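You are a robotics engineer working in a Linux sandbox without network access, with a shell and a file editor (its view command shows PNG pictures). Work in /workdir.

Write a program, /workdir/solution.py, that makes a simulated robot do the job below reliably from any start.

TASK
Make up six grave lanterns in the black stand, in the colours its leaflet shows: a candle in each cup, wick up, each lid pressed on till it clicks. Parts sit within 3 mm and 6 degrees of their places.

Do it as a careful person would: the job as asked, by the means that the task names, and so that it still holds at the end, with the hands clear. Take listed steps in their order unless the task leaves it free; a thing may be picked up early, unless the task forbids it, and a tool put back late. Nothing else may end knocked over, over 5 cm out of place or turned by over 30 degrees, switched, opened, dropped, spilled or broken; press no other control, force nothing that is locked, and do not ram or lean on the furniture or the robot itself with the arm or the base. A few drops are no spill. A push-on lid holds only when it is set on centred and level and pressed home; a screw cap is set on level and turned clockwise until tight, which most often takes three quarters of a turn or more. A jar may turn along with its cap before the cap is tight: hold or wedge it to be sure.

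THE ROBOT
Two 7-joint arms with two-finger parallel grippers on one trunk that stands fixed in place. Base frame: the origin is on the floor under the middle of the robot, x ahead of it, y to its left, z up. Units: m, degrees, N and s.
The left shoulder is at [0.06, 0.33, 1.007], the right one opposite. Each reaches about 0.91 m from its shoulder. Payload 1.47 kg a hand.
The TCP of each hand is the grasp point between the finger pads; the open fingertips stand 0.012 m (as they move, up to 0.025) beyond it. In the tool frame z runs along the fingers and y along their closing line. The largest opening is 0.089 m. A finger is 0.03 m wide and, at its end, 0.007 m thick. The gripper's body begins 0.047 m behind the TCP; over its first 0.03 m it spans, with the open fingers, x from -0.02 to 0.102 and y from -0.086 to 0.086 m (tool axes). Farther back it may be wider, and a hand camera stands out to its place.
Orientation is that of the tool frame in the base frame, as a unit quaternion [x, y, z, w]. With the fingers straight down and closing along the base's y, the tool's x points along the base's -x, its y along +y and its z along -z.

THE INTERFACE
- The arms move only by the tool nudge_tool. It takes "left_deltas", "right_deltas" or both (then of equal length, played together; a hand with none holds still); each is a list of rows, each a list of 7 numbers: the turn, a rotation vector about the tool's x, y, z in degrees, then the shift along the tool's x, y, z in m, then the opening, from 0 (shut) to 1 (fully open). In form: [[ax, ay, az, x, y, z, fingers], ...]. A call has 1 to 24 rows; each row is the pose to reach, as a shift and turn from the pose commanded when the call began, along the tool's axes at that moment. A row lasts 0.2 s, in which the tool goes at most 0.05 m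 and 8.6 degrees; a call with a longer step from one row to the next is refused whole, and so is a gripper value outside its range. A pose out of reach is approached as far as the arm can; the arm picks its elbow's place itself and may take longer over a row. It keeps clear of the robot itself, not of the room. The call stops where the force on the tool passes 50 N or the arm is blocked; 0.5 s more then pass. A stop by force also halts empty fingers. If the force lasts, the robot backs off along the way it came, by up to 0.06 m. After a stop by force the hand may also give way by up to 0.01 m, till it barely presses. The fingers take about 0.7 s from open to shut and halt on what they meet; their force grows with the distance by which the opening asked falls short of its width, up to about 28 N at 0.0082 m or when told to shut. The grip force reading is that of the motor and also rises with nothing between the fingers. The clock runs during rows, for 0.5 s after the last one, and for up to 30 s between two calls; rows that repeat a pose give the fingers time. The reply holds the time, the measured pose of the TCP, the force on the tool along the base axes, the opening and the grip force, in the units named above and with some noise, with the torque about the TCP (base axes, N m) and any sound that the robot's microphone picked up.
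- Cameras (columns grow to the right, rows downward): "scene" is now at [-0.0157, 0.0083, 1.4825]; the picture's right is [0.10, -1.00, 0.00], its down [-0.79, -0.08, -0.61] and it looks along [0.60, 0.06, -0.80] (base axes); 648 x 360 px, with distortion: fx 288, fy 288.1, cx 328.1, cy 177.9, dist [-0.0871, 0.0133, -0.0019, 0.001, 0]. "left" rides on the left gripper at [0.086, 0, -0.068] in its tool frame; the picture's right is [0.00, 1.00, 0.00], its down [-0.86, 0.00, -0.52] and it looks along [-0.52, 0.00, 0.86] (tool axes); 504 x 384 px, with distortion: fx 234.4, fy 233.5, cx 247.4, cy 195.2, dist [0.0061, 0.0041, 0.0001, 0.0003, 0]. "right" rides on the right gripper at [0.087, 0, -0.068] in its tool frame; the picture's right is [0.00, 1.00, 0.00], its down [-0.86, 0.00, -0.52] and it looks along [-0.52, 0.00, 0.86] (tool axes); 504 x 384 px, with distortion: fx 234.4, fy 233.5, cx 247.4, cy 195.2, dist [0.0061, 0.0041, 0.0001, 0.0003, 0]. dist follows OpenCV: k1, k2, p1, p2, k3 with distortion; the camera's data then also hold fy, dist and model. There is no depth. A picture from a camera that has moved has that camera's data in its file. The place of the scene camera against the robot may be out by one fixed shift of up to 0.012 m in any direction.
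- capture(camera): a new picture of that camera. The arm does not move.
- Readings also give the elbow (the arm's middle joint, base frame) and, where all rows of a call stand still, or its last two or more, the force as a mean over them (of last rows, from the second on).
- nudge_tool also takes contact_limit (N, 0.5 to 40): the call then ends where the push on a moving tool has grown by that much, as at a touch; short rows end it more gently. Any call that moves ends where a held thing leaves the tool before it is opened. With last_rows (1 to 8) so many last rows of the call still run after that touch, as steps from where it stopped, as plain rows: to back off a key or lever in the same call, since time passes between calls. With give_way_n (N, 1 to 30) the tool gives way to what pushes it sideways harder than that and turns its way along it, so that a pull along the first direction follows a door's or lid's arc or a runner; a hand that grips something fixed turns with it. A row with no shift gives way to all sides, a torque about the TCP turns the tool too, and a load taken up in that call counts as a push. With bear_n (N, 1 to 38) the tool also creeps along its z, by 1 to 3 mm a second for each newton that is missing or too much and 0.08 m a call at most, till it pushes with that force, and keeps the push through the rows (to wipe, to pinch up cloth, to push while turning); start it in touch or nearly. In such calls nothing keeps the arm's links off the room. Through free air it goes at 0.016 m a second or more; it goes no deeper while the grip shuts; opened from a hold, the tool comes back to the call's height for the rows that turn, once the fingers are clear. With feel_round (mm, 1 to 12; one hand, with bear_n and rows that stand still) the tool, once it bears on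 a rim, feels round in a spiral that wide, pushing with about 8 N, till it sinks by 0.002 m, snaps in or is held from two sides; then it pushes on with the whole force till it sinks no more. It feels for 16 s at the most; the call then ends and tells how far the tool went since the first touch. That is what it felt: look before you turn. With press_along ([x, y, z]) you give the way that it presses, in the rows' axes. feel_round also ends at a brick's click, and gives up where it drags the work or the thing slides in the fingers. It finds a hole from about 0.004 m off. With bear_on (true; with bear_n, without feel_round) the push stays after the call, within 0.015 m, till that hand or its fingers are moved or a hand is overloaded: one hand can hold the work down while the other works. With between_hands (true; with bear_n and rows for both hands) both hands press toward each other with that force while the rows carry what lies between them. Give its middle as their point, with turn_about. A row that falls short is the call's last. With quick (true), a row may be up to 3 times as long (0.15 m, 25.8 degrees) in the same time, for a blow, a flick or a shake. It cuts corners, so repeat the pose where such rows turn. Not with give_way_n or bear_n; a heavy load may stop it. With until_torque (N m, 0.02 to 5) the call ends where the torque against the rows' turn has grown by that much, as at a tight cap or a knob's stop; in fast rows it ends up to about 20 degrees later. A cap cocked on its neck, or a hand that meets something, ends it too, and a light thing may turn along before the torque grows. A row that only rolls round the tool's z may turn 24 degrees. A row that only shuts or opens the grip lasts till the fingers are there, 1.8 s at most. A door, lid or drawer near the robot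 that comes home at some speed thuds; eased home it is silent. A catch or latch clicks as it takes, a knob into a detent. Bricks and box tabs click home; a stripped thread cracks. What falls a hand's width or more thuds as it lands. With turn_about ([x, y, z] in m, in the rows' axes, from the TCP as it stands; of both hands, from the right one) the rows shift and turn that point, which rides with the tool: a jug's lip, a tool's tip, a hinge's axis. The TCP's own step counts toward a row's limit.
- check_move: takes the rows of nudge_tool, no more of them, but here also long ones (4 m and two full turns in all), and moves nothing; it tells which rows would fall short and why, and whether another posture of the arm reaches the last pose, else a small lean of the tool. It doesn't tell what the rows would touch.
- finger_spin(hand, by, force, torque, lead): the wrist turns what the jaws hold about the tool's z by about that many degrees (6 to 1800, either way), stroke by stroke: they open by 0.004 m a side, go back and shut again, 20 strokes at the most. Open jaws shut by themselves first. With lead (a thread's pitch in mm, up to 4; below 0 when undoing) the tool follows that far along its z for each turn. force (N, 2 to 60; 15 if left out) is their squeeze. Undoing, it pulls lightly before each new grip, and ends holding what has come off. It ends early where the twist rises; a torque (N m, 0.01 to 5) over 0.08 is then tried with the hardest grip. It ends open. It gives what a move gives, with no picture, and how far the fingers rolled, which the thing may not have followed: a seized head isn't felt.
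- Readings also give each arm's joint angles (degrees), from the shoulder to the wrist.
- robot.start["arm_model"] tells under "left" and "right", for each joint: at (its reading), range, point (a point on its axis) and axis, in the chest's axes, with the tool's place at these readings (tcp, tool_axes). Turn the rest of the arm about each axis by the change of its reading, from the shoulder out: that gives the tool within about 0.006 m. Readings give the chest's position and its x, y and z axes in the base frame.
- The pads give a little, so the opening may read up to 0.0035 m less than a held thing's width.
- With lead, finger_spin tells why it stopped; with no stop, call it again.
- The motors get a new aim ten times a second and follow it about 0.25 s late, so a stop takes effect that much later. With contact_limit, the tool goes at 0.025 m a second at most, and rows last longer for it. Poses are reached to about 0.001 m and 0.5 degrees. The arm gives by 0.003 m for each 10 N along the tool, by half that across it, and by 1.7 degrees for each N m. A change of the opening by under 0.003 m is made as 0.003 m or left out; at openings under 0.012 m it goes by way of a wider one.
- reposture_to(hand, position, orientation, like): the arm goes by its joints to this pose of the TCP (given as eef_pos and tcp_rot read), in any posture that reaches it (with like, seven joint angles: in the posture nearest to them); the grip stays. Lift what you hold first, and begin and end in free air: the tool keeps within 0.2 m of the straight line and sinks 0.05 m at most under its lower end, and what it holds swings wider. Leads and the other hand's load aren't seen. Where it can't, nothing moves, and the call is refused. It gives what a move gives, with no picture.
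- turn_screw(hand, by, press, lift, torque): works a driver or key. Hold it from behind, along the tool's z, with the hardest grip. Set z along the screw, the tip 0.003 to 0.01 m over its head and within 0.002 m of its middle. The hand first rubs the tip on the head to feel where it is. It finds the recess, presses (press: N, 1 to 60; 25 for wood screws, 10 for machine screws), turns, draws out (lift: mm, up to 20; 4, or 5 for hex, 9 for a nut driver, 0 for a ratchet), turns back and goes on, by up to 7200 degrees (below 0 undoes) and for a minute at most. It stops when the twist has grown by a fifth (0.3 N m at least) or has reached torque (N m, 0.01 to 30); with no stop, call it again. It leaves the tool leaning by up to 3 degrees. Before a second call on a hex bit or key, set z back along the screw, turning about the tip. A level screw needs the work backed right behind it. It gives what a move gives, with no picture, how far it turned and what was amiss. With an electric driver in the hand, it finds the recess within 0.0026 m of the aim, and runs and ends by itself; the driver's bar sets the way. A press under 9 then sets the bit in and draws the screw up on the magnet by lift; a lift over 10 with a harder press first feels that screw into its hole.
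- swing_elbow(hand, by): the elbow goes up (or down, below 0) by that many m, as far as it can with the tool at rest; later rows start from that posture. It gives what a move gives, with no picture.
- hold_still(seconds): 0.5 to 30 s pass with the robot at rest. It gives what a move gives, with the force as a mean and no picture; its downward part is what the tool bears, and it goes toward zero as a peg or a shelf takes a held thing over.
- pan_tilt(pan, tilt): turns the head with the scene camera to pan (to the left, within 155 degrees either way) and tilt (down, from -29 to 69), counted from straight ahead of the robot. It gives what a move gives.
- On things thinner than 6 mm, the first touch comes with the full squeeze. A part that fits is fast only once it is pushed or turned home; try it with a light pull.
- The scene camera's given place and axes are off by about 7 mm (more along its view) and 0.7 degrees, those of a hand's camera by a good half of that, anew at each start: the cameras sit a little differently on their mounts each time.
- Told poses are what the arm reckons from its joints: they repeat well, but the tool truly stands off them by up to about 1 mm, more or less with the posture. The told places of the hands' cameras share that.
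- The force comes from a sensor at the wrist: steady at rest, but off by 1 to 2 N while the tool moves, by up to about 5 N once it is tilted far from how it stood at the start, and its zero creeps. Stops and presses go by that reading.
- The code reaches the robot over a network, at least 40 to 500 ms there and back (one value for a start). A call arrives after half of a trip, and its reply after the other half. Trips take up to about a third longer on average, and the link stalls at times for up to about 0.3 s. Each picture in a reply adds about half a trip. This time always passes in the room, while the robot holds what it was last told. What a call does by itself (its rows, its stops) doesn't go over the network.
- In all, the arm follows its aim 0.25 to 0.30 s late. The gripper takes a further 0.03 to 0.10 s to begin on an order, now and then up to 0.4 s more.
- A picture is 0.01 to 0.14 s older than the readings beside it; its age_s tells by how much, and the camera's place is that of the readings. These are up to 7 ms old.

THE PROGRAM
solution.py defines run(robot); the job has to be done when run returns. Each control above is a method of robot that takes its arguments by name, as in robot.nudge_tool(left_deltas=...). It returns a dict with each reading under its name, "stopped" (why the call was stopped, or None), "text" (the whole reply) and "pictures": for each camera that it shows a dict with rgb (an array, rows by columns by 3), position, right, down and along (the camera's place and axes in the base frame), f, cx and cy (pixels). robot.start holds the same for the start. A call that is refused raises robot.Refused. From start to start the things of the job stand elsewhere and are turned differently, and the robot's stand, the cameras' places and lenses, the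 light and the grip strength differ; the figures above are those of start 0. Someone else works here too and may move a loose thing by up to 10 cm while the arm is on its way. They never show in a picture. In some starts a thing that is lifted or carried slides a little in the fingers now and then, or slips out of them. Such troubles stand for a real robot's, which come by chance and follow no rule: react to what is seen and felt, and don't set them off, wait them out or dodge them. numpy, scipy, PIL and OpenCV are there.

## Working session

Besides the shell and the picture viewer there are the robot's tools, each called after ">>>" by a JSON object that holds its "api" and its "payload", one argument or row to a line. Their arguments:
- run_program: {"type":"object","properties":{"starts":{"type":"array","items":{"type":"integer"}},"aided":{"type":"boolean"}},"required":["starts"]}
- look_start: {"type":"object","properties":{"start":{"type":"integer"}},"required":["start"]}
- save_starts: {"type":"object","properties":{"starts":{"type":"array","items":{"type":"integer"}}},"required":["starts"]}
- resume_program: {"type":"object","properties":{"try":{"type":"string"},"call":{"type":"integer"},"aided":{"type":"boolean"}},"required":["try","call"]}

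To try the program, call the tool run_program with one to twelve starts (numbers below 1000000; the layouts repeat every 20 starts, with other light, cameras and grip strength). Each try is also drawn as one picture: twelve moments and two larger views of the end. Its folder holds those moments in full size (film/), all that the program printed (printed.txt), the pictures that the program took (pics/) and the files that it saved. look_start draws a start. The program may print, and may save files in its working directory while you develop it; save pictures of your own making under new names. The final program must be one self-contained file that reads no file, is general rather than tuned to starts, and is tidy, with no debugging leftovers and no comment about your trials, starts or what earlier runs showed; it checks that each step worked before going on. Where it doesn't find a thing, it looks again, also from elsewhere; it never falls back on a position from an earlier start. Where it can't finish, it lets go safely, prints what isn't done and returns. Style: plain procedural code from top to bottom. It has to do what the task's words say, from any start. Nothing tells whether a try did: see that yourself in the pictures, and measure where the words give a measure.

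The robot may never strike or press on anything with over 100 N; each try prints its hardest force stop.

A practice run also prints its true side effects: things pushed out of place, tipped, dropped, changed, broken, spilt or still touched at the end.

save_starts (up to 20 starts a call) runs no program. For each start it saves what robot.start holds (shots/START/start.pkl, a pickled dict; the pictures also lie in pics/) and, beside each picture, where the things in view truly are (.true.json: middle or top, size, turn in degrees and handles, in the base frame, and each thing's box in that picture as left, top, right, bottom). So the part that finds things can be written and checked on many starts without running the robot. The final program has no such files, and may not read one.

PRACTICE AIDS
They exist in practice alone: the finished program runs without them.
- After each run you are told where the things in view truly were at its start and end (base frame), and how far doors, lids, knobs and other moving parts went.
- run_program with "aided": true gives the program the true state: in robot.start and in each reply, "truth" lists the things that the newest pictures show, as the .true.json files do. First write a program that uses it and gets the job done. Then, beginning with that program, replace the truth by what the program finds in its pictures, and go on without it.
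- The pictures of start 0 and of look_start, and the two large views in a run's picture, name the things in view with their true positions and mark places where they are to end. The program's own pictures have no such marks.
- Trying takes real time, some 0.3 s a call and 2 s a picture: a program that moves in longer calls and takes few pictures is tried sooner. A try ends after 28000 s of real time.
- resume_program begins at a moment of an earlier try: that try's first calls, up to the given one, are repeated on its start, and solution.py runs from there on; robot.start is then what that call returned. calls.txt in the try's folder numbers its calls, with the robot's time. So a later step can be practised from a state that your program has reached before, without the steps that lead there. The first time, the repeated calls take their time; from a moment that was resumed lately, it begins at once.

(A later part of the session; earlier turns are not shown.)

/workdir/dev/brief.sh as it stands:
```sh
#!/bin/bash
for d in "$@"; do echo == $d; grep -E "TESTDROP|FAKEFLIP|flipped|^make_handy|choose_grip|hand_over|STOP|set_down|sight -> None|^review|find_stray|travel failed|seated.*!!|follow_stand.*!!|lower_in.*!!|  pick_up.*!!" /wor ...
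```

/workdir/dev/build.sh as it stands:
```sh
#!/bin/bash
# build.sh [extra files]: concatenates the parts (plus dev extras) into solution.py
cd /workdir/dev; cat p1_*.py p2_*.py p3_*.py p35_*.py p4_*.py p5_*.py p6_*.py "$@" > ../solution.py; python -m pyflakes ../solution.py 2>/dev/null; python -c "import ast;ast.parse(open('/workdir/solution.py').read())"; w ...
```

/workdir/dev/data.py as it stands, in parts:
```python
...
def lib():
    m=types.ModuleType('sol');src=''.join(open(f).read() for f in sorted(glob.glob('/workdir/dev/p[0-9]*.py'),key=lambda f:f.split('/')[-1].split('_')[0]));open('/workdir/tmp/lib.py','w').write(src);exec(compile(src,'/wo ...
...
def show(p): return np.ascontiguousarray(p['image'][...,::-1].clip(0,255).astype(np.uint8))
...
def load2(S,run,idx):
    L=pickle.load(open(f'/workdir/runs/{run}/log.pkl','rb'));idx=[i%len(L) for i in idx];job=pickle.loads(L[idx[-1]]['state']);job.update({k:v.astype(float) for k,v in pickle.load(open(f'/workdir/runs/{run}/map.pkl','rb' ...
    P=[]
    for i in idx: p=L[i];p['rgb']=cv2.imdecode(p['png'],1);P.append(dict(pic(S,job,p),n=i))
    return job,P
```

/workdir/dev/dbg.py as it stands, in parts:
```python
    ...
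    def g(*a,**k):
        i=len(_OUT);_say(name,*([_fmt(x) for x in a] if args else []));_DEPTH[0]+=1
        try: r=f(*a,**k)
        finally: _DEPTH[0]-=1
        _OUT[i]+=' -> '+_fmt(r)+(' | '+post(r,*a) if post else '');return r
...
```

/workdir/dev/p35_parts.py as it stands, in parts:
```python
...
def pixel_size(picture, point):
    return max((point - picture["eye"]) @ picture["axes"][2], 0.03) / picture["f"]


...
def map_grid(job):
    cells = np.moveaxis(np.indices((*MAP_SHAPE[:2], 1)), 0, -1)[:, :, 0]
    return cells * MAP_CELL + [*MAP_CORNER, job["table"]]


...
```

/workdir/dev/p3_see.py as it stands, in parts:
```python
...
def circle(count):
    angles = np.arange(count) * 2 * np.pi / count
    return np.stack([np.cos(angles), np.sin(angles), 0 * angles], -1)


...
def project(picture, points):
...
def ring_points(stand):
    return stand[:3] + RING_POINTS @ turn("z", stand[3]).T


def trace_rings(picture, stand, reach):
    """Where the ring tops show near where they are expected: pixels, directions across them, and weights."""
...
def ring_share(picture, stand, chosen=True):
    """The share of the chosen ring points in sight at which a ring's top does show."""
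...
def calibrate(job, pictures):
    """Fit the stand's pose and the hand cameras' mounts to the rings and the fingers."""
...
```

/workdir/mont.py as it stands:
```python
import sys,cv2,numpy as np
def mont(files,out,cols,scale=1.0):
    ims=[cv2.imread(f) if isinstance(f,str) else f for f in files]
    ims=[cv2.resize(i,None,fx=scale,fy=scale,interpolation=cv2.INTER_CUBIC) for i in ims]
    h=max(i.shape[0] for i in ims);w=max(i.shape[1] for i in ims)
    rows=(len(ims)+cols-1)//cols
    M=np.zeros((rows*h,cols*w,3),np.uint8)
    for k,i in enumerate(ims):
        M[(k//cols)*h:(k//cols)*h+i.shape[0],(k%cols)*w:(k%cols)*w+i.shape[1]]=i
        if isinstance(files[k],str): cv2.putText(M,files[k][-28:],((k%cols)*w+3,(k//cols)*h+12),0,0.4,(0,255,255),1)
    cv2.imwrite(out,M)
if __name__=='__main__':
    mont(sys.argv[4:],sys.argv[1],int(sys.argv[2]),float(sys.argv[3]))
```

```bash
cd /workdir/dev; rm -f ../tmp/*.png; python - <<'E'
from data import *
S=lib();rows=[]
for run in ['029_start53','029_start61','029_start42','029_start47','030_start53','030_start47','030_start44','030_start59']:
    job,P=load2(S,run,[-3]);p=P[0];row=[]
    for st in job['stacks']:
        c=S.project(p,st[1]['foot']+.064*S.UP);k=110/70
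        row.append(cv2.warpAffine(show(p),np.array([[k,0,55-k*c[0]],[0,k,55-k*c[1]]]),(110,110),flags=cv2.INTER_CUBIC))
    rows.append(np.hstack(row))
cv2.imwrite('../tmp/a.png',np.hstack([np.vstack(rows[:4]),np.vstack(rows[4:])]))
E
W=330 ./brief.sh 030_start53 030_start47 030_start44 030_start59 | grep -E "==|STOP|None \||travel|hand_over|find_stray" | cut -c1-330
```

```text
== 030_start53
review   -> None | missing [] ;!! STOP t 138.4 stopped in row 5 (right hand): the held thing left the tool;sight -> None | (0.0,0.0,0.0) m0.00/1.00 pic23 !!;
!! TESTDROP (83,-105,0.0);MH white@(545,-105,755)^[ 0.66  0.75 -0.01] s0.97;g [4.765 left [(576,-71,768) h-131/l0]];PUfail;MH white@(588,-57,754)^[-0.66 -0.75  0.02] s0.97;g [4.871 left [(568,-79,768) h-131/l5]];PUfail;!! STOP t 477.4 stopped in row 5 (left hand): the held thing left the tool;MH white@(552,-109,755)^[ 0.62  0.79
== 030_start47
review   -> None | missing [] ;
== 030_start44
review   -> None | missing [] ;
!! TESTDROP (-146,-103,0.0);MH white@(454,252,763)^[ 0.65 -0.76 -0.02] s1.00;g [4.142 left [(464,240,776) h-49/l0]];PUfail;MH white@(496,204,761)^[-0.66  0.75  0.03] s1.00;g [2.705 left [(460,245,775) h-49/l40]];PUfail;!! STOP t 408.7 stopped in row 5 (left hand): the held thing left the tool;MH white@(454,273,763)^[ 0.66 -0.75 
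== 030_start59
review   -> None | missing [] ;
```

View /workdir/tmp/a.png

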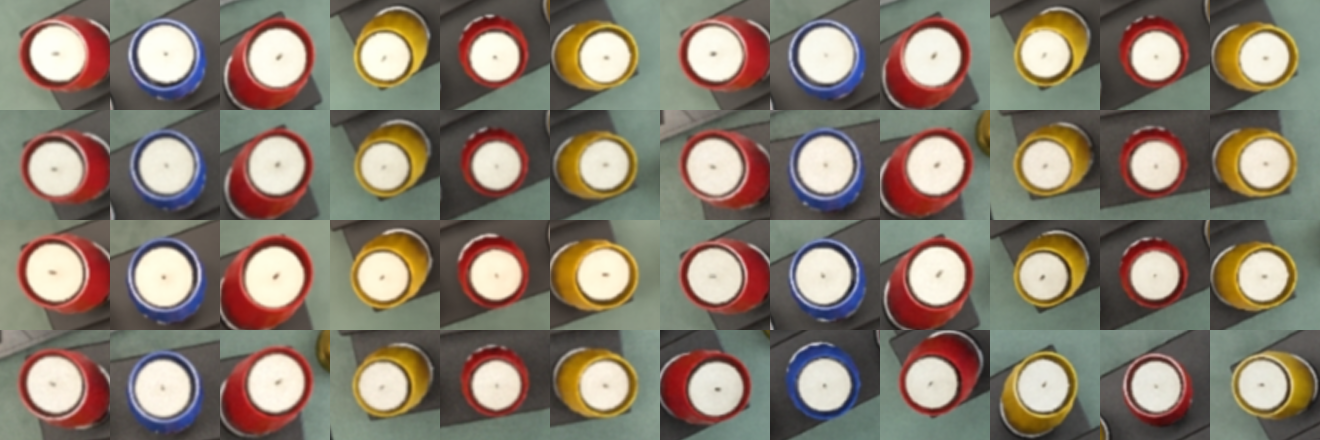

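```bash
cd /workdir/dev; ./build.sh; md5sum ../solution.py; grep -nE "open\(|pickle|truth|print\(|TEST|import " ../solution.py
```

```text
1626 ../solution.py
ac52c9033aec885c96194c43b67981df  ../solution.py
2:import cv2
3:import numpy as np
4:from scipy import ndimage
5:from scipy.optimize import least_squares, linear_sum_assignment
6:from scipy.spatial.transform import Rotation
1614:    print("Not done: " + "; ".join(undone) + "." if undone else "All six lanterns are made up, and each lid clicked.")
```

>>> {"api": "run_program", "payload": {
  "starts": [200,201,202,203,204,205,206,207,208,209]
}}

```text
start 200: the program ran to its end; ended at 974 s after 649 calls; force stops 0; side effects: none; picture: runs/031_start200/film.png
truly, at the start (base frame, m): lantern stand middle [0.569, 0.067, 0.779], turned -81.0 degrees; red lantern cup middle [0.352, 0.388, 0.785], turned -88.0 degrees; wax candle middle [0.765, 0.357, 0.786], turned 83.0 degrees; blue lantern cup middle [0.614, 0.258, 0.785], turned -8.0 degrees; wax candle middle [0.684, 0.323, 0.786], turned -95.0 degrees; red lantern cup middle [0.392, 0.26, 0.785], turned -159.0 degrees; wax candle middle [0.779, -0.202, 0.786], turned 83.0 degrees; yellow lantern cup middle [0.477, 0.272, 0.785], turned -79.0 degrees; wax candle middle [0.701, -0.176, 0.786], turned 18.0 degrees; red lantern cup middle [0.563, 0.378, 0.785], turned 69.0 degrees; wax candle middle [0.434, 0.101, 0.786], turned 1.0 degrees; yellow lantern cup middle [0.748, 0.454, 0.785], turned 164.0 degrees; wax candle middle [0.448, 0.011, 0.786], turned -170.0 degrees; lantern lid middle [0.421, -0.13, 0.764], turned 6.0 degrees; lantern lid middle [0.487, -0.201, 0.764], turned 8.0 degrees; lantern lid middle [0.552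, -0.126, 0.764], turned 4.0 degrees
truly, at the end (base frame, m): lantern stand middle [0.569, 0.067, 0.779], turned -81.0 degrees; red lantern cup middle [0.622, -0.007, 0.831], turned -151.0 degrees; blue lantern cup middle [0.609, 0.073, 0.831], turned -105.0 degrees; red lantern cup middle [0.53, 0.061, 0.807], turned -172.0 degrees; yellow lantern cup middle [0.542, -0.018, 0.807], turned -107.0 degrees; red lantern cup middle [0.597, 0.151, 0.831], turned 25.0 degrees; yellow lantern cup middle [0.518, 0.14, 0.807], turned 152.0 degrees; lantern lid middle [0.622, -0.007, 0.872], turned 17.0 degrees; lantern lid middle [0.542, -0.018, 0.848], turned 2.0 degrees; lantern lid middle [0.597, 0.151, 0.872], turned -1.0 degrees; lantern lid middle [0.518, 0.14, 0.848], turned 20.0 degrees; lantern lid middle [0.609, 0.073, 0.872], turned -60.0 degrees; lantern lid middle [0.53, 0.061, 0.848], turned -132.0 degrees; press spindle middle [0.479, 0.498, 0.798], turned -84.0 degrees; hand wheel middle [0.555, 0.611, 0.764], turned -84.0 degrees; star nut middle [0.483, 0.589, 0.759], turned -84.0 degrees
All six lanterns are made up, and each lid clicked.

start 201: the program ran to its end; ended at 1007 s after 620 calls; force stops 0; side effects: none; picture: runs/031_start201/film.png
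truly, at the start (base frame, m): lantern stand middle [0.628, 0.06, 0.772], turned -91.0 degrees; red lantern cup middle [0.5, 0.464, 0.778], turned -5.0 degrees; wax candle middle [0.781, 0.395, 0.779], turned -91.0 degrees; blue lantern cup middle [0.544, 0.249, 0.778], turned 11.0 degrees; wax candle middle [0.795, 0.335, 0.779], turned 103.0 degrees; red lantern cup middle [0.484, 0.16, 0.778], turned 74.0 degrees; wax candle middle [0.7, -0.133, 0.779], turned -120.0 degrees; yellow lantern cup middle [0.706, 0.333, 0.778], turned 1.0 degrees; wax candle middle [0.768, -0.217, 0.779], turned 133.0 degrees; red lantern cup middle [0.64, 0.256, 0.778], turned -108.0 degrees; wax candle middle [0.472, 0.082, 0.779], turned 72.0 degrees; yellow lantern cup middle [0.542, 0.352, 0.778], turned -115.0 degrees; wax candle middle [0.482, 0.004, 0.779], turned 111.0 degrees; lantern lid middle [0.439, -0.075, 0.757], turned 43.0 degrees; lantern lid middle [0.461, -0.184, 0.757], turned -98.0 degrees; lantern lid middle [0.53, -0.116, 0.757], turned -98.0 degrees
truly, at the end (base frame, m): lantern stand middle [0.628, 0.06, 0.772], turned -91.0 degrees; red lantern cup middle [0.588, 0.061, 0.8], turned -29.0 degrees; blue lantern cup middle [0.668, 0.059, 0.824], turned -53.0 degrees; red lantern cup middle [0.667, -0.021, 0.824], turned 72.0 degrees; yellow lantern cup middle [0.59, 0.141, 0.8], turned -18.0 degrees; red lantern cup middle [0.67, 0.138, 0.824], turned -157.0 degrees; yellow lantern cup middle [0.586, -0.019, 0.8], turned -142.0 degrees; lantern lid middle [0.59, 0.141, 0.841], turned 50.0 degrees; lantern lid middle [0.67, 0.138, 0.865], turned -113.0 degrees; lantern lid middle [0.668, 0.059, 0.865], turned -103.0 degrees; lantern lid middle [0.588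, 0.061, 0.841], turned -81.0 degrees; lantern lid middle [0.667, -0.021, 0.865], turned -51.0 degrees; lantern lid middle [0.586, -0.019, 0.841], turned 80.0 degrees; pressing block middle [0.512, 0.565, 0.774], turned -94.0 degrees; press spindle middle [0.599, 0.518, 0.791], turned -94.0 degrees; pressing plate middle [0.533, 0.668, 0.765], turned -94.0 degrees
All six lanterns are made up, and each lid clicked.

start 202: the program ran to its end; ended at 907 s after 634 calls; force stops 0; side effects: none; picture: runs/031_start202/film.png
truly, at the start (base frame, m): lantern stand middle [0.633, 0.089, 0.779], turned -94.0 degrees; red lantern cup middle [0.483, 0.356, 0.785], turned -118.0 degrees; wax candle middle [0.608, 0.358, 0.786], turned -97.0 degrees; blue lantern cup middle [0.564, 0.27, 0.785], turned -86.0 degrees; wax candle middle [0.894, 0.375, 0.786], turned 159.0 degrees; red lantern cup middle [0.483, 0.209, 0.785], turned -102.0 degrees; wax candle middle [0.71, -0.091, 0.786], turned 164.0 degrees; yellow lantern cup middle [0.802, 0.318, 0.785], turned 179.0 degrees; wax candle middle [0.641, -0.141, 0.786], turned -136.0 degrees; red lantern cup middle [0.639, 0.44, 0.785], turned -22.0 degrees; wax candle middle [0.49, 0.278, 0.786], turned -81.0 degrees; yellow lantern cup middle [0.659, 0.278, 0.785], turned -56.0 degrees; wax candle middle [0.452, 0.039, 0.786], turned -87.0 degrees; lantern lid middle [0.466, 0.132, 0.764], turned -178.0 degrees; lantern lid middle [0.458, -0.069, 0.764], turned -67.0 degrees; lantern lid middle [0.542, -0.109, 0.764], turned -111.0 degrees
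truly, at the end (base frame, m): lantern stand middle [0.634, 0.089, 0.779], turned -94.0 degrees; red lantern cup middle [0.679, 0.167, 0.831], turned 164.0 degrees; blue lantern cup middle [0.674, 0.087, 0.831], turned -150.0 degrees; red lantern cup middle [0.668, 0.007, 0.831], turned -85.0 degrees; yellow lantern cup middle [0.599, 0.171, 0.807], turned -178.0 degrees; red lantern cup middle [0.594, 0.092, 0.807], turned -37.0 degrees; yellow lantern cup middle [0.588, 0.012, 0.807], turned -42.0 degrees; lantern lid middle [0.588, 0.012, 0.848], turned 150.0 degrees; lantern lid middle [0.599, 0.171, 0.848], turned -68.0 degrees; lantern lid middle [0.674, 0.087, 0.872], turned -140.0 degrees; lantern lid middle [0.668, 0.007, 0.872], turned -104.0 degrees; lantern lid middle [0.679, 0.167, 0.872], turned 113.0 degrees; lantern lid middle [0.594, 0.092, 0.848], turned 26.0 degrees; pressing block middle [0.496, 0.562, 0.781], turned -93.0 degrees; press spindle middle [0.584, 0.518, 0.798], turned -93.0 degrees; pressing plate middle [0.514, 0.667, 0.772], turned -93.0 degrees
All six lanterns are made up, and each lid clicked.

start 203: the program ran to its end; ended at 1664 s after 1034 calls; force stops 0; side effects: none; picture: runs/031_start203/film.png
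truly, at the start (base frame, m): lantern stand middle [0.581, -0.086, 0.77], turned -96.0 degrees; red lantern cup middle [0.557, 0.276, 0.776], turned -13.0 degrees; wax candle middle [0.717, 0.224, 0.777], turned -13.0 degrees; blue lantern cup middle [0.461, 0.201, 0.776], turned 28.0 degrees; wax candle middle [0.635, 0.258, 0.777], turned -81.0 degrees; red lantern cup middle [0.492, 0.101, 0.776], turned 166.0 degrees; wax candle middle [0.447, -0.175, 0.777], turned 55.0 degrees; yellow lantern cup middle [0.476, 0.285, 0.776], turned -176.0 degrees; wax candle middle [0.642, -0.401, 0.777], turned 103.0 degrees; red lantern cup middle [0.595, 0.181, 0.776], turned 119.0 degrees; wax candle middle [0.665, 0.092, 0.777], turned -22.0 degrees; yellow lantern cup middle [0.84, 0.2, 0.776], turned 68.0 degrees; wax candle middle [0.444, -0.013, 0.777], turned 88.0 degrees; lantern lid middle [0.455, -0.379, 0.755], turned -10.0 degrees; lantern lid middle [0.349, -0.417, 0.755], turned -43.0 degrees; lantern lid middle [0.409, -0.288, 0.755], turned 54.0 degrees
truly, at the end (base frame, m): lantern stand middle [0.581, -0.086, 0.77], turned -96.0 degrees; red lantern cup middle [0.542, -0.082, 0.798], turned -87.0 degrees; blue lantern cup middle [0.622, -0.09, 0.822], turned 33.0 degrees; wax candle middle [0.541, -0.082, 0.803], turned -135.0 degrees; red lantern cup middle [0.63, -0.011, 0.822], turned 161.0 degrees; yellow lantern cup middle [0.551, -0.002, 0.798], turned 152.0 degrees; red lantern cup middle [0.613, -0.17, 0.822], turned -175.0 degrees; wax candle middle [0.612, -0.17, 0.827], turned -8.0 degrees; yellow lantern cup middle [0.533, -0.162, 0.798], turned 62.0 degrees; lantern lid middle [0.551, -0.002, 0.839], turned 25.0 degrees; lantern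 lid middle [0.349, -0.417, 0.755], turned -43.0 degrees; lantern lid middle [0.533, -0.162, 0.839], turned 68.0 degrees; lantern lid middle [0.613, -0.17, 0.863], turned -169.0 degrees; lantern lid middle [0.63, -0.011, 0.863], turned -170.0 degrees; lantern lid middle [0.622, -0.09, 0.863], turned -50.0 degrees; pressing plate middle [0.513, 0.514, 0.763], turned -96.0 degrees
Not done: lantern 2 of the lower tier lacks its lid.

start 204: the program ran to its end; ended at 994 s after 664 calls; force stops 0; side effects: none; picture: runs/031_start204/film.png
truly, at the start (base frame, m): lantern stand middle [0.608, 0.042, 0.774], turned -93.0 degrees; red lantern cup middle [0.489, 0.428, 0.78], turned -26.0 degrees; wax candle middle [0.578, 0.407, 0.781], turned -54.0 degrees; blue lantern cup middle [0.703, 0.313, 0.78], turned 130.0 degrees; wax candle middle [0.782, 0.333, 0.781], turned -21.0 degrees; red lantern cup middle [0.493, 0.271, 0.78], turned 6.0 degrees; wax candle middle [0.768, -0.281, 0.781], turned 83.0 degrees; yellow lantern cup middle [0.475, 0.058, 0.78], turned -101.0 degrees; wax candle middle [0.693, -0.266, 0.781], turned 4.0 degrees; red lantern cup middle [0.661, 0.217, 0.78], turned -166.0 degrees; wax candle middle [0.567, 0.229, 0.781], turned -124.0 degrees; yellow lantern cup middle [0.482, 0.179, 0.78], turned -149.0 degrees; wax candle middle [0.448, -0.016, 0.781], turned -157.0 degrees; lantern lid middle [0.43, -0.145, 0.759], turned 160.0 degrees; lantern lid middle [0.499, -0.234, 0.759], turned -69.0 degrees; lantern lid middle [0.544, -0.15, 0.759], turned -140.0 degrees
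truly, at the end (base frame, m): lantern stand middle [0.608, 0.042, 0.774], turned -93.0 degrees; red lantern cup middle [0.644, -0.039, 0.826], turned -70.0 degrees; blue lantern cup middle [0.648, 0.04, 0.826], turned 73.0 degrees; red lantern cup middle [0.652, 0.12, 0.826], turned -23.0 degrees; yellow lantern cup middle [0.572, 0.124, 0.802], turned -87.0 degrees; red lantern cup middle [0.568, 0.045, 0.802], turned -135.0 degrees; yellow lantern cup middle [0.564, -0.036, 0.802], turned -172.0 degrees; lantern lid middle [0.652, 0.12, 0.867], turned 153.0 degrees; lantern lid middle [0.568, 0.045, 0.843], turned -44.0 degrees; lantern lid middle [0.564, -0.036, 0.843], turned -140.0 degrees; lantern lid middle [0.572, 0.124, 0.843], turned 8.0 degrees; lantern lid middle [0.648, 0.04, 0.867], turned -71.0 degrees; lantern lid middle [0.644, -0.039, 0.867], turned -45.0 degrees; pressing block middle [0.508, 0.534, 0.776], turned -95.0 degrees; press spindle middle [0.594, 0.487, 0.793], turned -95.0 degrees; pressing plate middle [0.529, 0.638, 0.767], turned -95.0 degrees
All six lanterns are made up, and each lid clicked.

start 205: the program ran to its end; ended at 400 s after 211 calls; force stops 0; side effects: none; picture: runs/031_start205/film.png
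truly, at the start (base frame, m): lantern stand middle [0.664, -0.02, 0.762], turned -89.0 degrees; red lantern cup middle [0.688, 0.356, 0.768], turned -159.0 degrees; wax candle middle [0.737, 0.244, 0.769], turned -4.0 degrees; blue lantern cup middle [0.472, 0.149, 0.768], turned -88.0 degrees; wax candle middle [0.799, 0.334, 0.769], turned 82.0 degrees; red lantern cup middle [0.468, 0.236, 0.768], turned 148.0 degrees; wax candle middle [0.669, -0.179, 0.769], turned -88.0 degrees; yellow lantern cup middle [0.521, 0.324, 0.768], turned -97.0 degrees; wax candle middle [0.528, -0.025, 0.769], turned 139.0 degrees; red lantern cup middle [0.648, 0.159, 0.768], turned -85.0 degrees; wax candle middle [0.432, 0.36, 0.769], turned 135.0 degrees; yellow lantern cup middle [0.565, 0.221, 0.768], turned -81.0 degrees; wax candle middle [0.545, -0.091, 0.769], turned -98.0 degrees; lantern lid middle [0.477, -0.183, 0.747], turned -104.0 degrees; lantern lid middle [0.597, -0.273, 0.747], turned -75.0 degrees; lantern lid middle [0.567, -0.194, 0.747], turned -91.0 degrees
truly, at the end (base frame, m): lantern stand middle [0.664, -0.02, 0.762], turned -89.0 degrees; red lantern cup middle [0.688, 0.356, 0.768], turned -159.0 degrees; wax candle middle [0.737, 0.244, 0.769], turned -4.0 degrees; blue lantern cup middle [0.472, 0.149, 0.768], turned -88.0 degrees; wax candle middle [0.799, 0.334, 0.769], turned 82.0 degrees; red lantern cup middle [0.468, 0.236, 0.768], turned 148.0 degrees; wax candle middle [0.669, -0.179, 0.769], turned -88.0 degrees; yellow lantern cup middle [0.521, 0.324, 0.768], turned -97.0 degrees; wax candle middle [0.528, -0.025, 0.769], turned 139.0 degrees; red lantern cup middle [0.648, 0.159, 0.768], turned -85.0 degrees; wax candle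 middle [0.432, 0.36, 0.769], turned 135.0 degrees; yellow lantern cup middle [0.565, 0.221, 0.768], turned -81.0 degrees; wax candle middle [0.545, -0.091, 0.769], turned -98.0 degrees; lantern lid middle [0.477, -0.183, 0.747], turned -104.0 degrees; lantern lid middle [0.597, -0.273, 0.747], turned -75.0 degrees; lantern lid middle [0.567, -0.194, 0.747], turned -91.0 degrees
Not done: lantern 1 of the upper tier lacks its red cup, candle, lid; lantern 2 of the upper tier lacks its blue cup, candle, lid; lantern 3 of the upper tier lacks its red cup, candle, lid; lantern 1 of the lower tier lacks its yellow cup, candle, lid; lantern 2 of the lower tier lacks its red cup, candle, lid; lantern 3 of the lower tier lacks its yellow cup, candle, lid.

start 206: the program ran to its end; ended at 987 s after 613 calls; force stops 0; side effects: none; picture: runs/031_start206/film.png
truly, at the start (base frame, m): lantern stand middle [0.634, 0.029, 0.777], turned -101.0 degrees; red lantern cup middle [0.457, 0.282, 0.783], turned 99.0 degrees; wax candle middle [0.806, 0.309, 0.784], turned -65.0 degrees; blue lantern cup middle [0.558, 0.234, 0.783], turned -91.0 degrees; wax candle middle [0.632, 0.307, 0.784], turned -79.0 degrees; red lantern cup middle [0.543, 0.306, 0.783], turned -5.0 degrees; wax candle middle [0.699, -0.183, 0.784], turned -28.0 degrees; yellow lantern cup middle [0.705, 0.377, 0.783], turned 106.0 degrees; wax candle middle [0.642, -0.282, 0.784], turned -120.0 degrees; red lantern cup middle [0.706, 0.234, 0.783], turned -113.0 degrees; wax candle middle [0.454, 0.122, 0.784], turned 10.0 degrees; yellow lantern cup middle [0.493, 0.411, 0.783], turned 47.0 degrees; wax candle middle [0.435, 0.214, 0.784], turned -104.0 degrees; lantern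 lid middle [0.458, -0.144, 0.762], turned 66.0 degrees; lantern lid middle [0.446, -0.259, 0.762], turned 47.0 degrees; lantern lid middle [0.546, -0.258, 0.762], turned -37.0 degrees
truly, at the end (base frame, m): lantern stand middle [0.634, 0.029, 0.777], turned -101.0 degrees; red lantern cup middle [0.659, -0.057, 0.829], turned 102.0 degrees; blue lantern cup middle [0.674, 0.021, 0.829], turned -101.0 degrees; red lantern cup middle [0.596, 0.036, 0.805], turned -33.0 degrees; yellow lantern cup middle [0.61, 0.115, 0.805], turned 51.0 degrees; red lantern cup middle [0.689, 0.1, 0.829], turned 166.0 degrees; yellow lantern cup middle [0.58, -0.042, 0.805], turned -9.0 degrees; lantern lid middle [0.659, -0.057, 0.87], turned 116.0 degrees; lantern lid middle [0.674, 0.021, 0.87], turned 37.0 degrees; lantern lid middle [0.58, -0.042, 0.846], turned -17.0 degrees; lantern lid middle [0.596, 0.036, 0.846], turned -155.0 degrees; lantern lid middle [0.689, 0.1, 0.87], turned 6.0 degrees; lantern lid middle [0.61, 0.115, 0.846], turned 153.0 degrees; pressing block middle [0.472, 0.52, 0.779], turned -91.0 degrees; press spindle middle [0.561, 0.478, 0.797], turned -91.0 degrees; pressing plate middle [0.487, 0.625, 0.77], turned -91.0 degrees
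All six lanterns are made up, and each lid clicked.

start 207: the program ran to its end; ended at 405 s after 212 calls; force stops 0; side effects: none; picture: runs/031_start207/film.png
truly, at the start (base frame, m): lantern stand middle [0.629, 0.034, 0.771], turned -107.0 degrees; red lantern cup middle [0.527, 0.319, 0.777], turned -91.0 degrees; wax candle middle [0.827, 0.297, 0.778], turned 41.0 degrees; blue lantern cup middle [0.563, 0.235, 0.777], turned -97.0 degrees; wax candle middle [0.749, 0.389, 0.778], turned -50.0 degrees; red lantern cup middle [0.594, 0.393, 0.777], turned -146.0 degrees; wax candle middle [0.745, -0.254, 0.778], turned 154.0 degrees; yellow lantern cup middle [0.482, 0.223, 0.777], turned -66.0 degrees; wax candle middle [0.527, -0.175, 0.778], turned 91.0 degrees; red lantern cup middle [0.726, 0.234, 0.777], turned 81.0 degrees; wax candle middle [0.431, 0.111, 0.778], turned 24.0 degrees; yellow lantern cup middle [0.651, 0.273, 0.777], turned -115.0 degrees; wax candle middle [0.474, 0.036, 0.778], turned 5.0 degrees; lantern lid middle [0.46, -0.137, 0.756], turned -108.0 degrees; lantern lid middle [0.397, -0.219, 0.756], turned -89.0 degrees; lantern lid middle [0.449, -0.047, 0.756], turned 127.0 degrees
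truly, at the end (base frame, m): lantern stand middle [0.629, 0.034, 0.771], turned -107.0 degrees; red lantern cup middle [0.527, 0.319, 0.777], turned -91.0 degrees; wax candle middle [0.827, 0.297, 0.778], turned 41.0 degrees; blue lantern cup middle [0.563, 0.235, 0.777], turned -97.0 degrees; wax candle middle [0.749, 0.389, 0.778], turned -50.0 degrees; red lantern cup middle [0.594, 0.393, 0.777], turned -146.0 degrees; wax candle middle [0.745, -0.254, 0.778], turned 154.0 degrees; yellow lantern cup middle [0.482, 0.223, 0.777], turned -66.0 degrees; wax candle middle [0.527, -0.175, 0.778], turned 91.0 degrees; red lantern cup middle [0.726, 0.234, 0.777], turned 81.0 degrees; wax candle middle [0.431, 0.111, 0.778], turned 24.0 degrees; yellow lantern cup middle [0.651, 0.273, 0.777], turned -115.0 degrees; wax candle middle [0.474, 0.036, 0.778], turned 5.0 degrees; lantern lid middle [0.46, -0.137, 0.756], turned -108.0 degrees; lantern lid middle [0.397, -0.219, 0.756], turned -89.0 degrees; lantern lid middle [0.449, -0.047, 0.756], turned 127.0 degrees
Not done: lantern 1 of the upper tier lacks its red cup, candle, lid; lantern 2 of the upper tier lacks its blue cup, candle, lid; lantern 3 of the upper tier lacks its red cup, candle, lid; lantern 1 of the lower tier lacks its yellow cup, candle, lid; lantern 2 of the lower tier lacks its red cup, candle, lid; lantern 3 of the lower tier lacks its yellow cup, candle, lid.

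start 208: the program ran to its end; ended at 1524 s after 838 calls; force stops 0; side effects: none; picture: runs/031_start208/film.png
truly, at the start (base frame, m): lantern stand middle [0.654, 0.017, 0.768], turned -91.0 degrees; red lantern cup middle [0.42, 0.349, 0.774], turned -64.0 degrees; wax candle middle [0.542, 0.231, 0.775], turned 136.0 degrees; blue lantern cup middle [0.504, 0.025, 0.774], turned -18.0 degrees; wax candle middle [0.805, 0.287, 0.775], turned -7.0 degrees; red lantern cup middle [0.518, 0.106, 0.774], turned -88.0 degrees; wax candle middle [0.865, -0.263, 0.775], turned 56.0 degrees; yellow lantern cup middle [0.639, 0.393, 0.774], turned -27.0 degrees; wax candle middle [0.755, -0.264, 0.775], turned -29.0 degrees; red lantern cup middle [0.712, 0.288, 0.774], turned -79.0 degrees; wax candle middle [0.532, 0.356, 0.775], turned -34.0 degrees; yellow lantern cup middle [0.644, 0.209, 0.774], turned -88.0 degrees; wax candle middle [0.481, -0.088, 0.775], turned -150.0 degrees; lantern lid middle [0.463, -0.192, 0.753], turned -117.0 degrees; lantern lid middle [0.452, -0.32, 0.753], turned 173.0 degrees; lantern lid middle [0.548, -0.217, 0.753], turned -163.0 degrees
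truly, at the end (base frame, m): lantern stand middle [0.654, 0.017, 0.768], turned -91.0 degrees; red lantern cup middle [0.696, 0.097, 0.82], turned -85.0 degrees; blue lantern cup middle [0.694, 0.016, 0.82], turned -47.0 degrees; red lantern cup middle [0.694, -0.063, 0.82], turned -163.0 degrees; yellow lantern cup middle [0.613, -0.062, 0.796], turned -39.0 degrees; red lantern cup middle [0.615, 0.018, 0.796], turned -73.0 degrees; yellow lantern cup middle [0.616, 0.098, 0.796], turned -89.0 degrees; lantern lid middle [0.696, 0.097, 0.862], turned -15.0 degrees; lantern lid middle [0.694, 0.016, 0.862], turned 125.0 degrees; lantern lid middle [0.694, -0.063, 0.862], turned -166.0 degrees; lantern lid middle [0.615, 0.018, 0.838], turned 27.0 degrees; lantern lid middle [0.616, 0.098, 0.838], turned -63.0 degrees; lantern lid middle [0.613, -0.062, 0.838], turned -35.0 degrees; pressing plate middle [0.471, 0.59, 0.761], turned -88.0 degrees; press spindle middle [0.552, 0.447, 0.788], turned -88.0 degrees; pressing block middle [0.461, 0.485, 0.77], turned -88.0 degrees
All six lanterns are made up, and each lid clicked.

start 209: the program ran to its end; ended at 984 s after 658 calls; force stops 0; side effects: none; picture: runs/031_start209/film.png
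truly, at the start (base frame, m): lantern stand middle [0.615, 0.087, 0.76], turned -88.0 degrees; red lantern cup middle [0.453, 0.488, 0.766], turned -137.0 degrees; wax candle middle [0.613, 0.247, 0.767], turned 155.0 degrees; blue lantern cup middle [0.55, 0.273, 0.766], turned -88.0 degrees; wax candle middle [0.442, 0.252, 0.767], turned -178.0 degrees; red lantern cup middle [0.456, 0.342, 0.766], turned 48.0 degrees; wax candle middle [0.728, -0.085, 0.767], turned -16.0 degrees; yellow lantern cup middle [0.628, 0.441, 0.766], turned -134.0 degrees; wax candle middle [0.781, -0.188, 0.767], turned -76.0 degrees; red lantern cup middle [0.802, 0.412, 0.766], turned -156.0 degrees; wax candle middle [0.484, 0.106, 0.767], turned -172.0 degrees; yellow lantern cup middle [0.645, 0.355, 0.766], turned -172.0 degrees; wax candle middle [0.43, -0.045, 0.767], turned -80.0 degrees; lantern lid middle [0.481, -0.118, 0.745], turned 95.0 degrees; lantern lid middle [0.456, -0.216, 0.745], turned -67.0 degrees; lantern lid middle [0.56, -0.092, 0.745], turned -79.0 degrees
truly, at the end (base frame, m): lantern stand middle [0.615, 0.087, 0.76], turned -88.0 degrees; red lantern cup middle [0.575, 0.085, 0.788], turned -155.0 degrees; blue lantern cup middle [0.655, 0.088, 0.812], turned -144.0 degrees; red lantern cup middle [0.657, 0.008, 0.812], turned -14.0 degrees; yellow lantern cup middle [0.573, 0.166, 0.788], turned -123.0 degrees; red lantern cup middle [0.653, 0.167, 0.812], turned 143.0 degrees; yellow lantern cup middle [0.578, 0.006, 0.788], turned 174.0 degrees; lantern lid middle [0.655, 0.088, 0.853], turned 70.0 degrees; lantern lid middle [0.657, 0.008, 0.853], turned -61.0 degrees; lantern lid middle [0.653, 0.167, 0.853], turned -74.0 degrees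; lantern lid middle [0.573, 0.166, 0.829], turned -39.0 degrees; lantern lid middle [0.575, 0.085, 0.829], turned -67.0 degrees; lantern lid middle [0.578, 0.006, 0.829], turned -62.0 degrees; press spindle middle [0.547, 0.53, 0.78], turned -88.0 degrees; pressing block middle [0.456, 0.568, 0.762], turned -88.0 degrees; pressing plate middle [0.466, 0.673, 0.753], turned -88.0 degrees
All six lanterns are made up, and each lid clicked.
```

```bash
cd /workdir/runs; ls 031_start205/pics | head -8; ls 031_start205/pics | wc -l; ls 031_start203/pics | wc -l; cat 031_start205/pics/$(ls 031_start205/pics | grep json | sed -n 5p); echo; sed -n 1,14p 031_start205/calls.txt | cut -c1-200
```

```text
000_left.json
000_left.png
000_right.json
000_right.png
000_scene.json
000_scene.png
010_left.json
010_left.png
114
406
{"position": [0.4887, 0.1243, 1.173], "right": [-0.2399, -0.9707, 0.006], "down": [-0.9174, 0.2288, 0.3258], "along": [-0.3176, 0.0727, -0.9455], "f": 234.4, "cx": 247.4, "cy": 195.2, "fy": 233.5, "dist": [0.0061, 0.0041, 0.0001, 0.0003, 0], "model": "radial", "age_s": 0.049}
1 1.3 s nudge_tool
2 6.2 s reposture_to
3 8.0 s nudge_tool
4 13.5 s reposture_to
5 17.4 s nudge_tool
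6 18.7 s hold_still
7 19.0 s capture
8 21.0 s nudge_tool
9 22.3 s hold_still
10 22.6 s capture
11 25.2 s nudge_tool
12 26.6 s hold_still
13 26.9 s capture
14 30.1 s nudge_tool
```

```bash
cd /workdir/dev; cat > x7.py <<'E'
# survey only, one round
SPREADS=(0.0,)
def assemble(job): pass
def report(job): pass
E
./build.sh dbg.py x7.py
```

```text
1733 ../solution.py
```

>>> {"api": "run_program", "payload": {
  "starts": [203,205,207,208]
}}

```text
start 203: the program ran to its end; ended at 195 s after 112 calls; force stops 0; side effects: none; picture: runs/032_start203/film.png
truly, at the start (base frame, m): lantern stand middle [0.581, -0.086, 0.77], turned -96.0 degrees; red lantern cup middle [0.557, 0.276, 0.776], turned -13.0 degrees; wax candle middle [0.717, 0.224, 0.777], turned -13.0 degrees; blue lantern cup middle [0.461, 0.201, 0.776], turned 28.0 degrees; wax candle middle [0.635, 0.258, 0.777], turned -81.0 degrees; red lantern cup middle [0.492, 0.101, 0.776], turned 166.0 degrees; wax candle middle [0.447, -0.175, 0.777], turned 55.0 degrees; yellow lantern cup middle [0.476, 0.285, 0.776], turned -176.0 degrees; wax candle middle [0.642, -0.401, 0.777], turned 103.0 degrees; red lantern cup middle [0.595, 0.181, 0.776], turned 119.0 degrees; wax candle middle [0.665, 0.092, 0.777], turned -22.0 degrees; yellow lantern cup middle [0.84, 0.2, 0.776], turned 68.0 degrees; wax candle middle [0.444, -0.013, 0.777], turned 88.0 degrees; lantern lid middle [0.455, -0.379, 0.755], turned -10.0 degrees; lantern lid middle [0.349, -0.417, 0.755], turned -43.0 degrees; lantern lid middle [0.409, -0.288, 0.755], turned 54.0 degrees
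truly, at the end (base frame, m): lantern stand middle [0.581, -0.086, 0.77], turned -96.0 degrees; red lantern cup middle [0.557, 0.276, 0.776], turned -13.0 degrees; wax candle middle [0.717, 0.224, 0.777], turned -13.0 degrees; blue lantern cup middle [0.461, 0.201, 0.776], turned 28.0 degrees; wax candle middle [0.635, 0.258, 0.777], turned -81.0 degrees; red lantern cup middle [0.492, 0.101, 0.776], turned 166.0 degrees; wax candle middle [0.447, -0.175, 0.777], turned 55.0 degrees; yellow lantern cup middle [0.476, 0.285, 0.776], turned -176.0 degrees; wax candle middle [0.642, -0.401, 0.777], turned 103.0 degrees; red lantern cup middle [0.595, 0.181, 0.776], turned 119.0 degrees; wax candle middle [0.665, 0.092, 0.777], turned -22.0 degrees; yellow lantern cup middle [0.84, 0.2, 0.776], turned 68.0 degrees; wax candle middle [0.444, -0.013, 0.777], turned 88.0 degrees; lantern lid middle [0.455, -0.379, 0.755], turned -10.0 degrees; lantern lid middle [0.349, -0.417, 0.755], turned -43.0 degrees; lantern lid middle [0.409, -0.288, 0.755], turned 54.0 degrees

cpu 28 pics 30

start 205: the program ran to its end; ended at 143 s after 73 calls; force stops 0; side effects: none; picture: runs/032_start205/film.png
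truly, at the start (base frame, m): lantern stand middle [0.664, -0.02, 0.762], turned -89.0 degrees; red lantern cup middle [0.688, 0.356, 0.768], turned -159.0 degrees; wax candle middle [0.737, 0.244, 0.769], turned -4.0 degrees; blue lantern cup middle [0.472, 0.149, 0.768], turned -88.0 degrees; wax candle middle [0.799, 0.334, 0.769], turned 82.0 degrees; red lantern cup middle [0.468, 0.236, 0.768], turned 148.0 degrees; wax candle middle [0.669, -0.179, 0.769], turned -88.0 degrees; yellow lantern cup middle [0.521, 0.324, 0.768], turned -97.0 degrees; wax candle middle [0.528, -0.025, 0.769], turned 139.0 degrees; red lantern cup middle [0.648, 0.159, 0.768], turned -85.0 degrees; wax candle middle [0.432, 0.36, 0.769], turned 135.0 degrees; yellow lantern cup middle [0.565, 0.221, 0.768], turned -81.0 degrees; wax candle middle [0.545, -0.091, 0.769], turned -98.0 degrees; lantern lid middle [0.477, -0.183, 0.747], turned -104.0 degrees; lantern lid middle [0.597, -0.273, 0.747], turned -75.0 degrees; lantern lid middle [0.567, -0.194, 0.747], turned -91.0 degrees
truly, at the end (base frame, m): lantern stand middle [0.664, -0.02, 0.762], turned -89.0 degrees; red lantern cup middle [0.688, 0.356, 0.768], turned -159.0 degrees; wax candle middle [0.737, 0.244, 0.769], turned -4.0 degrees; blue lantern cup middle [0.472, 0.149, 0.768], turned -88.0 degrees; wax candle middle [0.799, 0.334, 0.769], turned 82.0 degrees; red lantern cup middle [0.468, 0.236, 0.768], turned 148.0 degrees; wax candle middle [0.669, -0.179, 0.769], turned -88.0 degrees; yellow lantern cup middle [0.521, 0.324, 0.768], turned -97.0 degrees; wax candle middle [0.528, -0.025, 0.769], turned 139.0 degrees; red lantern cup middle [0.648, 0.159, 0.768], turned -85.0 degrees; wax candle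 middle [0.432, 0.36, 0.769], turned 135.0 degrees; yellow lantern cup middle [0.565, 0.221, 0.768], turned -81.0 degrees; wax candle middle [0.545, -0.091, 0.769], turned -98.0 degrees; lantern lid middle [0.477, -0.183, 0.747], turned -104.0 degrees; lantern lid middle [0.597, -0.273, 0.747], turned -75.0 degrees; lantern lid middle [0.567, -0.194, 0.747], turned -91.0 degrees

cpu 13 pics 18

start 207: the program ran to its end; ended at 144 s after 73 calls; force stops 0; side effects: none; picture: runs/032_start207/film.png
truly, at the start (base frame, m): lantern stand middle [0.629, 0.034, 0.771], turned -107.0 degrees; red lantern cup middle [0.527, 0.319, 0.777], turned -91.0 degrees; wax candle middle [0.827, 0.297, 0.778], turned 41.0 degrees; blue lantern cup middle [0.563, 0.235, 0.777], turned -97.0 degrees; wax candle middle [0.749, 0.389, 0.778], turned -50.0 degrees; red lantern cup middle [0.594, 0.393, 0.777], turned -146.0 degrees; wax candle middle [0.745, -0.254, 0.778], turned 154.0 degrees; yellow lantern cup middle [0.482, 0.223, 0.777], turned -66.0 degrees; wax candle middle [0.527, -0.175, 0.778], turned 91.0 degrees; red lantern cup middle [0.726, 0.234, 0.777], turned 81.0 degrees; wax candle middle [0.431, 0.111, 0.778], turned 24.0 degrees; yellow lantern cup middle [0.651, 0.273, 0.777], turned -115.0 degrees; wax candle middle [0.474, 0.036, 0.778], turned 5.0 degrees; lantern lid middle [0.46, -0.137, 0.756], turned -108.0 degrees; lantern lid middle [0.397, -0.219, 0.756], turned -89.0 degrees; lantern lid middle [0.449, -0.047, 0.756], turned 127.0 degrees
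truly, at the end (base frame, m): lantern stand middle [0.629, 0.034, 0.771], turned -107.0 degrees; red lantern cup middle [0.527, 0.319, 0.777], turned -91.0 degrees; wax candle middle [0.827, 0.297, 0.778], turned 41.0 degrees; blue lantern cup middle [0.563, 0.235, 0.777], turned -97.0 degrees; wax candle middle [0.749, 0.389, 0.778], turned -50.0 degrees; red lantern cup middle [0.594, 0.393, 0.777], turned -146.0 degrees; wax candle middle [0.745, -0.254, 0.778], turned 154.0 degrees; yellow lantern cup middle [0.482, 0.223, 0.777], turned -66.0 degrees; wax candle middle [0.527, -0.175, 0.778], turned 91.0 degrees; red lantern cup middle [0.726, 0.234, 0.777], turned 81.0 degrees; wax candle middle [0.431, 0.111, 0.778], turned 24.0 degrees; yellow lantern cup middle [0.651, 0.273, 0.777], turned -115.0 degrees; wax candle middle [0.474, 0.036, 0.778], turned 5.0 degrees; lantern lid middle [0.46, -0.137, 0.756], turned -108.0 degrees; lantern lid middle [0.397, -0.219, 0.756], turned -89.0 degrees; lantern lid middle [0.449, -0.047, 0.756], turned 127.0 degrees

cpu 15 pics 18

start 208: the program ran to its end; ended at 209 s after 111 calls; force stops 0; side effects: none; picture: runs/032_start208/film.png
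truly, at the start (base frame, m): lantern stand middle [0.654, 0.017, 0.768], turned -91.0 degrees; red lantern cup middle [0.42, 0.349, 0.774], turned -64.0 degrees; wax candle middle [0.542, 0.231, 0.775], turned 136.0 degrees; blue lantern cup middle [0.504, 0.025, 0.774], turned -18.0 degrees; wax candle middle [0.805, 0.287, 0.775], turned -7.0 degrees; red lantern cup middle [0.518, 0.106, 0.774], turned -88.0 degrees; wax candle middle [0.865, -0.263, 0.775], turned 56.0 degrees; yellow lantern cup middle [0.639, 0.393, 0.774], turned -27.0 degrees; wax candle middle [0.755, -0.264, 0.775], turned -29.0 degrees; red lantern cup middle [0.712, 0.288, 0.774], turned -79.0 degrees; wax candle middle [0.532, 0.356, 0.775], turned -34.0 degrees; yellow lantern cup middle [0.644, 0.209, 0.774], turned -88.0 degrees; wax candle middle [0.481, -0.088, 0.775], turned -150.0 degrees; lantern lid middle [0.463, -0.192, 0.753], turned -117.0 degrees; lantern lid middle [0.452, -0.32, 0.753], turned 173.0 degrees; lantern lid middle [0.548, -0.217, 0.753], turned -163.0 degrees
truly, at the end (base frame, m): lantern stand middle [0.654, 0.017, 0.768], turned -91.0 degrees; red lantern cup middle [0.42, 0.349, 0.774], turned -64.0 degrees; wax candle middle [0.542, 0.231, 0.775], turned 136.0 degrees; blue lantern cup middle [0.504, 0.025, 0.774], turned -18.0 degrees; wax candle middle [0.805, 0.287, 0.775], turned -7.0 degrees; red lantern cup middle [0.518, 0.106, 0.774], turned -88.0 degrees; wax candle middle [0.865, -0.263, 0.775], turned 56.0 degrees; yellow lantern cup middle [0.639, 0.393, 0.774], turned -27.0 degrees; wax candle middle [0.755, -0.264, 0.775], turned -29.0 degrees; red lantern cup middle [0.712, 0.288, 0.774], turned -79.0 degrees; wax candle middle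 [0.532, 0.356, 0.775], turned -34.0 degrees; yellow lantern cup middle [0.644, 0.209, 0.774], turned -88.0 degrees; wax candle middle [0.481, -0.088, 0.775], turned -150.0 degrees; lantern lid middle [0.463, -0.192, 0.753], turned -117.0 degrees; lantern lid middle [0.452, -0.32, 0.753], turned 173.0 degrees; lantern lid middle [0.548, -0.217, 0.753], turned -163.0 degrees

cpu 26 pics 30
```

```bash
cd /workdir/runs; for s in 203 205 207 208; do echo == $s; grep -vE "^fly" 032_start$s/trace.txt | sed -E 's/pics\[[^]]*\]//' | cut -c1-220; echo; done
```

```text
== 203
calibrate -> None | (580.8,-86.3,741.8 -96.1)[[-1.3, 1.1, -0.0, -1.9, 0.6, -7.8], [2.0, -1.6, 4.6, -1.2, -13.6, 0.8]][1.0, 1.0, 1.0, 0.84, 0.91, 0.0]
review   -> None | missing [] min 0.89 []
calibrate -> None | (581.5,-86.0,742.1 -96.1)[[-1.2, 1.1, -0.3, -2.8, 1.1, -7.4], [1.8, -1.3, 4.4, -3.4, -13.4, 0.7]][1.0, 1.0, 1.0, 1.0, 1.0, 1.0]
review   -> None | missing ['gold'] min 0.89 []
review   -> None | missing ['gold'] min 0.89 []

== 205
calibrate -> None | (664.2,-20.6,732.0 -89.4)[[1.4, 2.1, -6.4, -4.6, -0.0, 3.5], [-3.3, 6.4, 4.4, 9.5, -19.2, -0.8]][1.0, 0.93, 1.0, 0.95, 0.97, 1.0]
review   -> None | missing [] min 0.94 []
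calibrate -> None | (664.2,-20.7,732.0 -89.4)[[0.8, 3.1, -6.7, -7.3, -0.3, 2.6], [-3.4, 6.2, 4.7, 9.5, -19.0, 0.1]][0.97, 1.0, 0.94, 0.42, 0.96, 0.86]

== 207
calibrate -> None | (629.1,34.9,742.4 -107.0)[[-0.5, 3.9, -4.5, 8.3, 4.5, -3.1], [-0.8, 2.7, -6.2, -4.4, 4.1, -9.1]][1.0, 0.9, 0.98, 0.95, 1.0, 1.0]
review   -> None | missing [] min 0.91 []
calibrate -> None | (629.6,33.1,742.6 -107.0)[[-0.6, 3.9, -4.5, 6.7, 1.6, -3.3], [-1.2, 2.9, -6.3, -5.4, 1.0, -9.0]][0.95, 0.8, 1.0, 0.52, 0.34, 0.39]

== 208
calibrate -> None | (654.0,17.7,739.3 -90.7)[[-1.1, -1.0, 1.0, 4.1, -0.3, 1.3], [-1.0, -0.4, 0.7, -5.7, 4.4, -2.7]][1.0, 0.9, 1.0, 0.99, 0.95, 0.88]
review   -> None | missing [] min 0.89 []
calibrate -> None | (654.7,17.2,740.1 -90.7)[[-1.4, -0.6, 1.0, 1.8, -2.2, 1.7], [-1.0, -0.1, 0.6, -7.8, 4.4, -3.1]][1.0, 1.0, 0.94, 0.99, 1.0, 1.0]
review   -> None | missing ['gold'] min 0.83 []
review   -> None | missing ['gold'] min 0.83 []
```

```bash
cd /workdir/dev; rm -f ../tmp/*.png; python - <<'E'
from data import *
S=lib();ims=[]
for run,idx in(('032_start205',[15]),('032_start207',[15,16])):
    job,P=load2(S,run,list(range(18)));job['held']={};S.calibrate(job,P[12:]+P[:12])
    for p in P[12:]:
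        px,n,w=S.trace_rings(p,job['stand'],4);e=((px-S.project(p,S.ring_points(job['stand'])))*n).sum(1);ok=w>.5
        sh=np.linalg.lstsq(n[ok],e[ok],rcond=None)[0];print(run,p['n'],'share %.2f strong %.2f'%(S.ring_share(p,job['stand']),ok.mean()),'shift px',sh.round(2),'rest',(e[ok]-n[ok]@sh).std().round(2),'age',p['age_s'],'mm/px %.2f'%(1000*S.pixel_size(p,job['stand'][:3])))
    for i in idx:
        p=P[i];c=S.project(p,job['stand'][:3]+.04*S.UP);k=1.7;M=np.array([[k,0,220-k*c[0]],[0,k,220-k*c[1]]]);im=cv2.warpAffine(show(p),M,(440,440),flags=cv2.INTER_CUBIC)
        for q in S.project(p,S.ring_points(job['stand'])): cv2.circle(im,tuple((M@[*q,1]).round().astype(int).tolist()),1,(0,0,255),-1)
        ims.append(im)
row=[]
for run in('032_start203','032_start208'):
    job,P=load2(S,run,[11,20]);im=show(P[0]);g=S.map_grid(job);e=(job['top']>0)&~S.ndimage.binary_erosion(job['top'])
    for q in S.project(P[0],g[e]): cv2.circle(im,tuple(q.round().astype(int).tolist()),1,(0,0,255),-1)
    row.append(cv2.resize(im,(660,503)))
cv2.imwrite('../tmp/a.png',np.vstack([np.hstack(ims),np.hstack(row)]))
E
```

```text
032_start205 12 share 0.97 strong 1.00 shift px [-0.12  0.94] rest 0.22 age 0.031 mm/px 1.13
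032_start205 13 share 1.00 strong 1.00 shift px [0.41 0.64] rest 0.22 age 0.033 mm/px 1.25
032_start205 14 share 0.94 strong 1.00 shift px [-0.91  0.17] rest 0.23 age 0.053 mm/px 1.25
032_start205 15 share 0.42 strong 1.00 shift px [2.23 0.56] rest 0.37 age 0.056 mm/px 1.08
032_start205 16 share 0.96 strong 1.00 shift px [ 0.48 -0.79] rest 0.19 age 0.029 mm/px 1.21
032_start205 17 share 0.86 strong 1.00 shift px [1.04 0.65] rest 0.27 age 0.055 mm/px 1.21
032_start207 12 share 0.95 strong 0.98 shift px [-0.68  0.23] rest 0.44 age 0.035 mm/px 1.11
032_start207 13 share 0.80 strong 1.00 shift px [-0.6   1.31] rest 0.26 age 0.02 mm/px 1.24
032_start207 14 share 1.00 strong 1.00 shift px [ 0.08 -0.07] rest 0.36 age 0.029 mm/px 1.24
032_start207 15 share 0.52 strong 0.98 shift px [1.18 1.68] rest 0.95 age 0.04 mm/px 1.14
032_start207 16 share 0.34 strong 1.00 shift px [ 1.22 -2.26] rest 0.32 age 0.025 mm/px 1.25
032_start207 17 share 0.39 strong 0.97 shift px [-1.91  1.6 ] rest 0.94 age 0.045 mm/px 1.25
```

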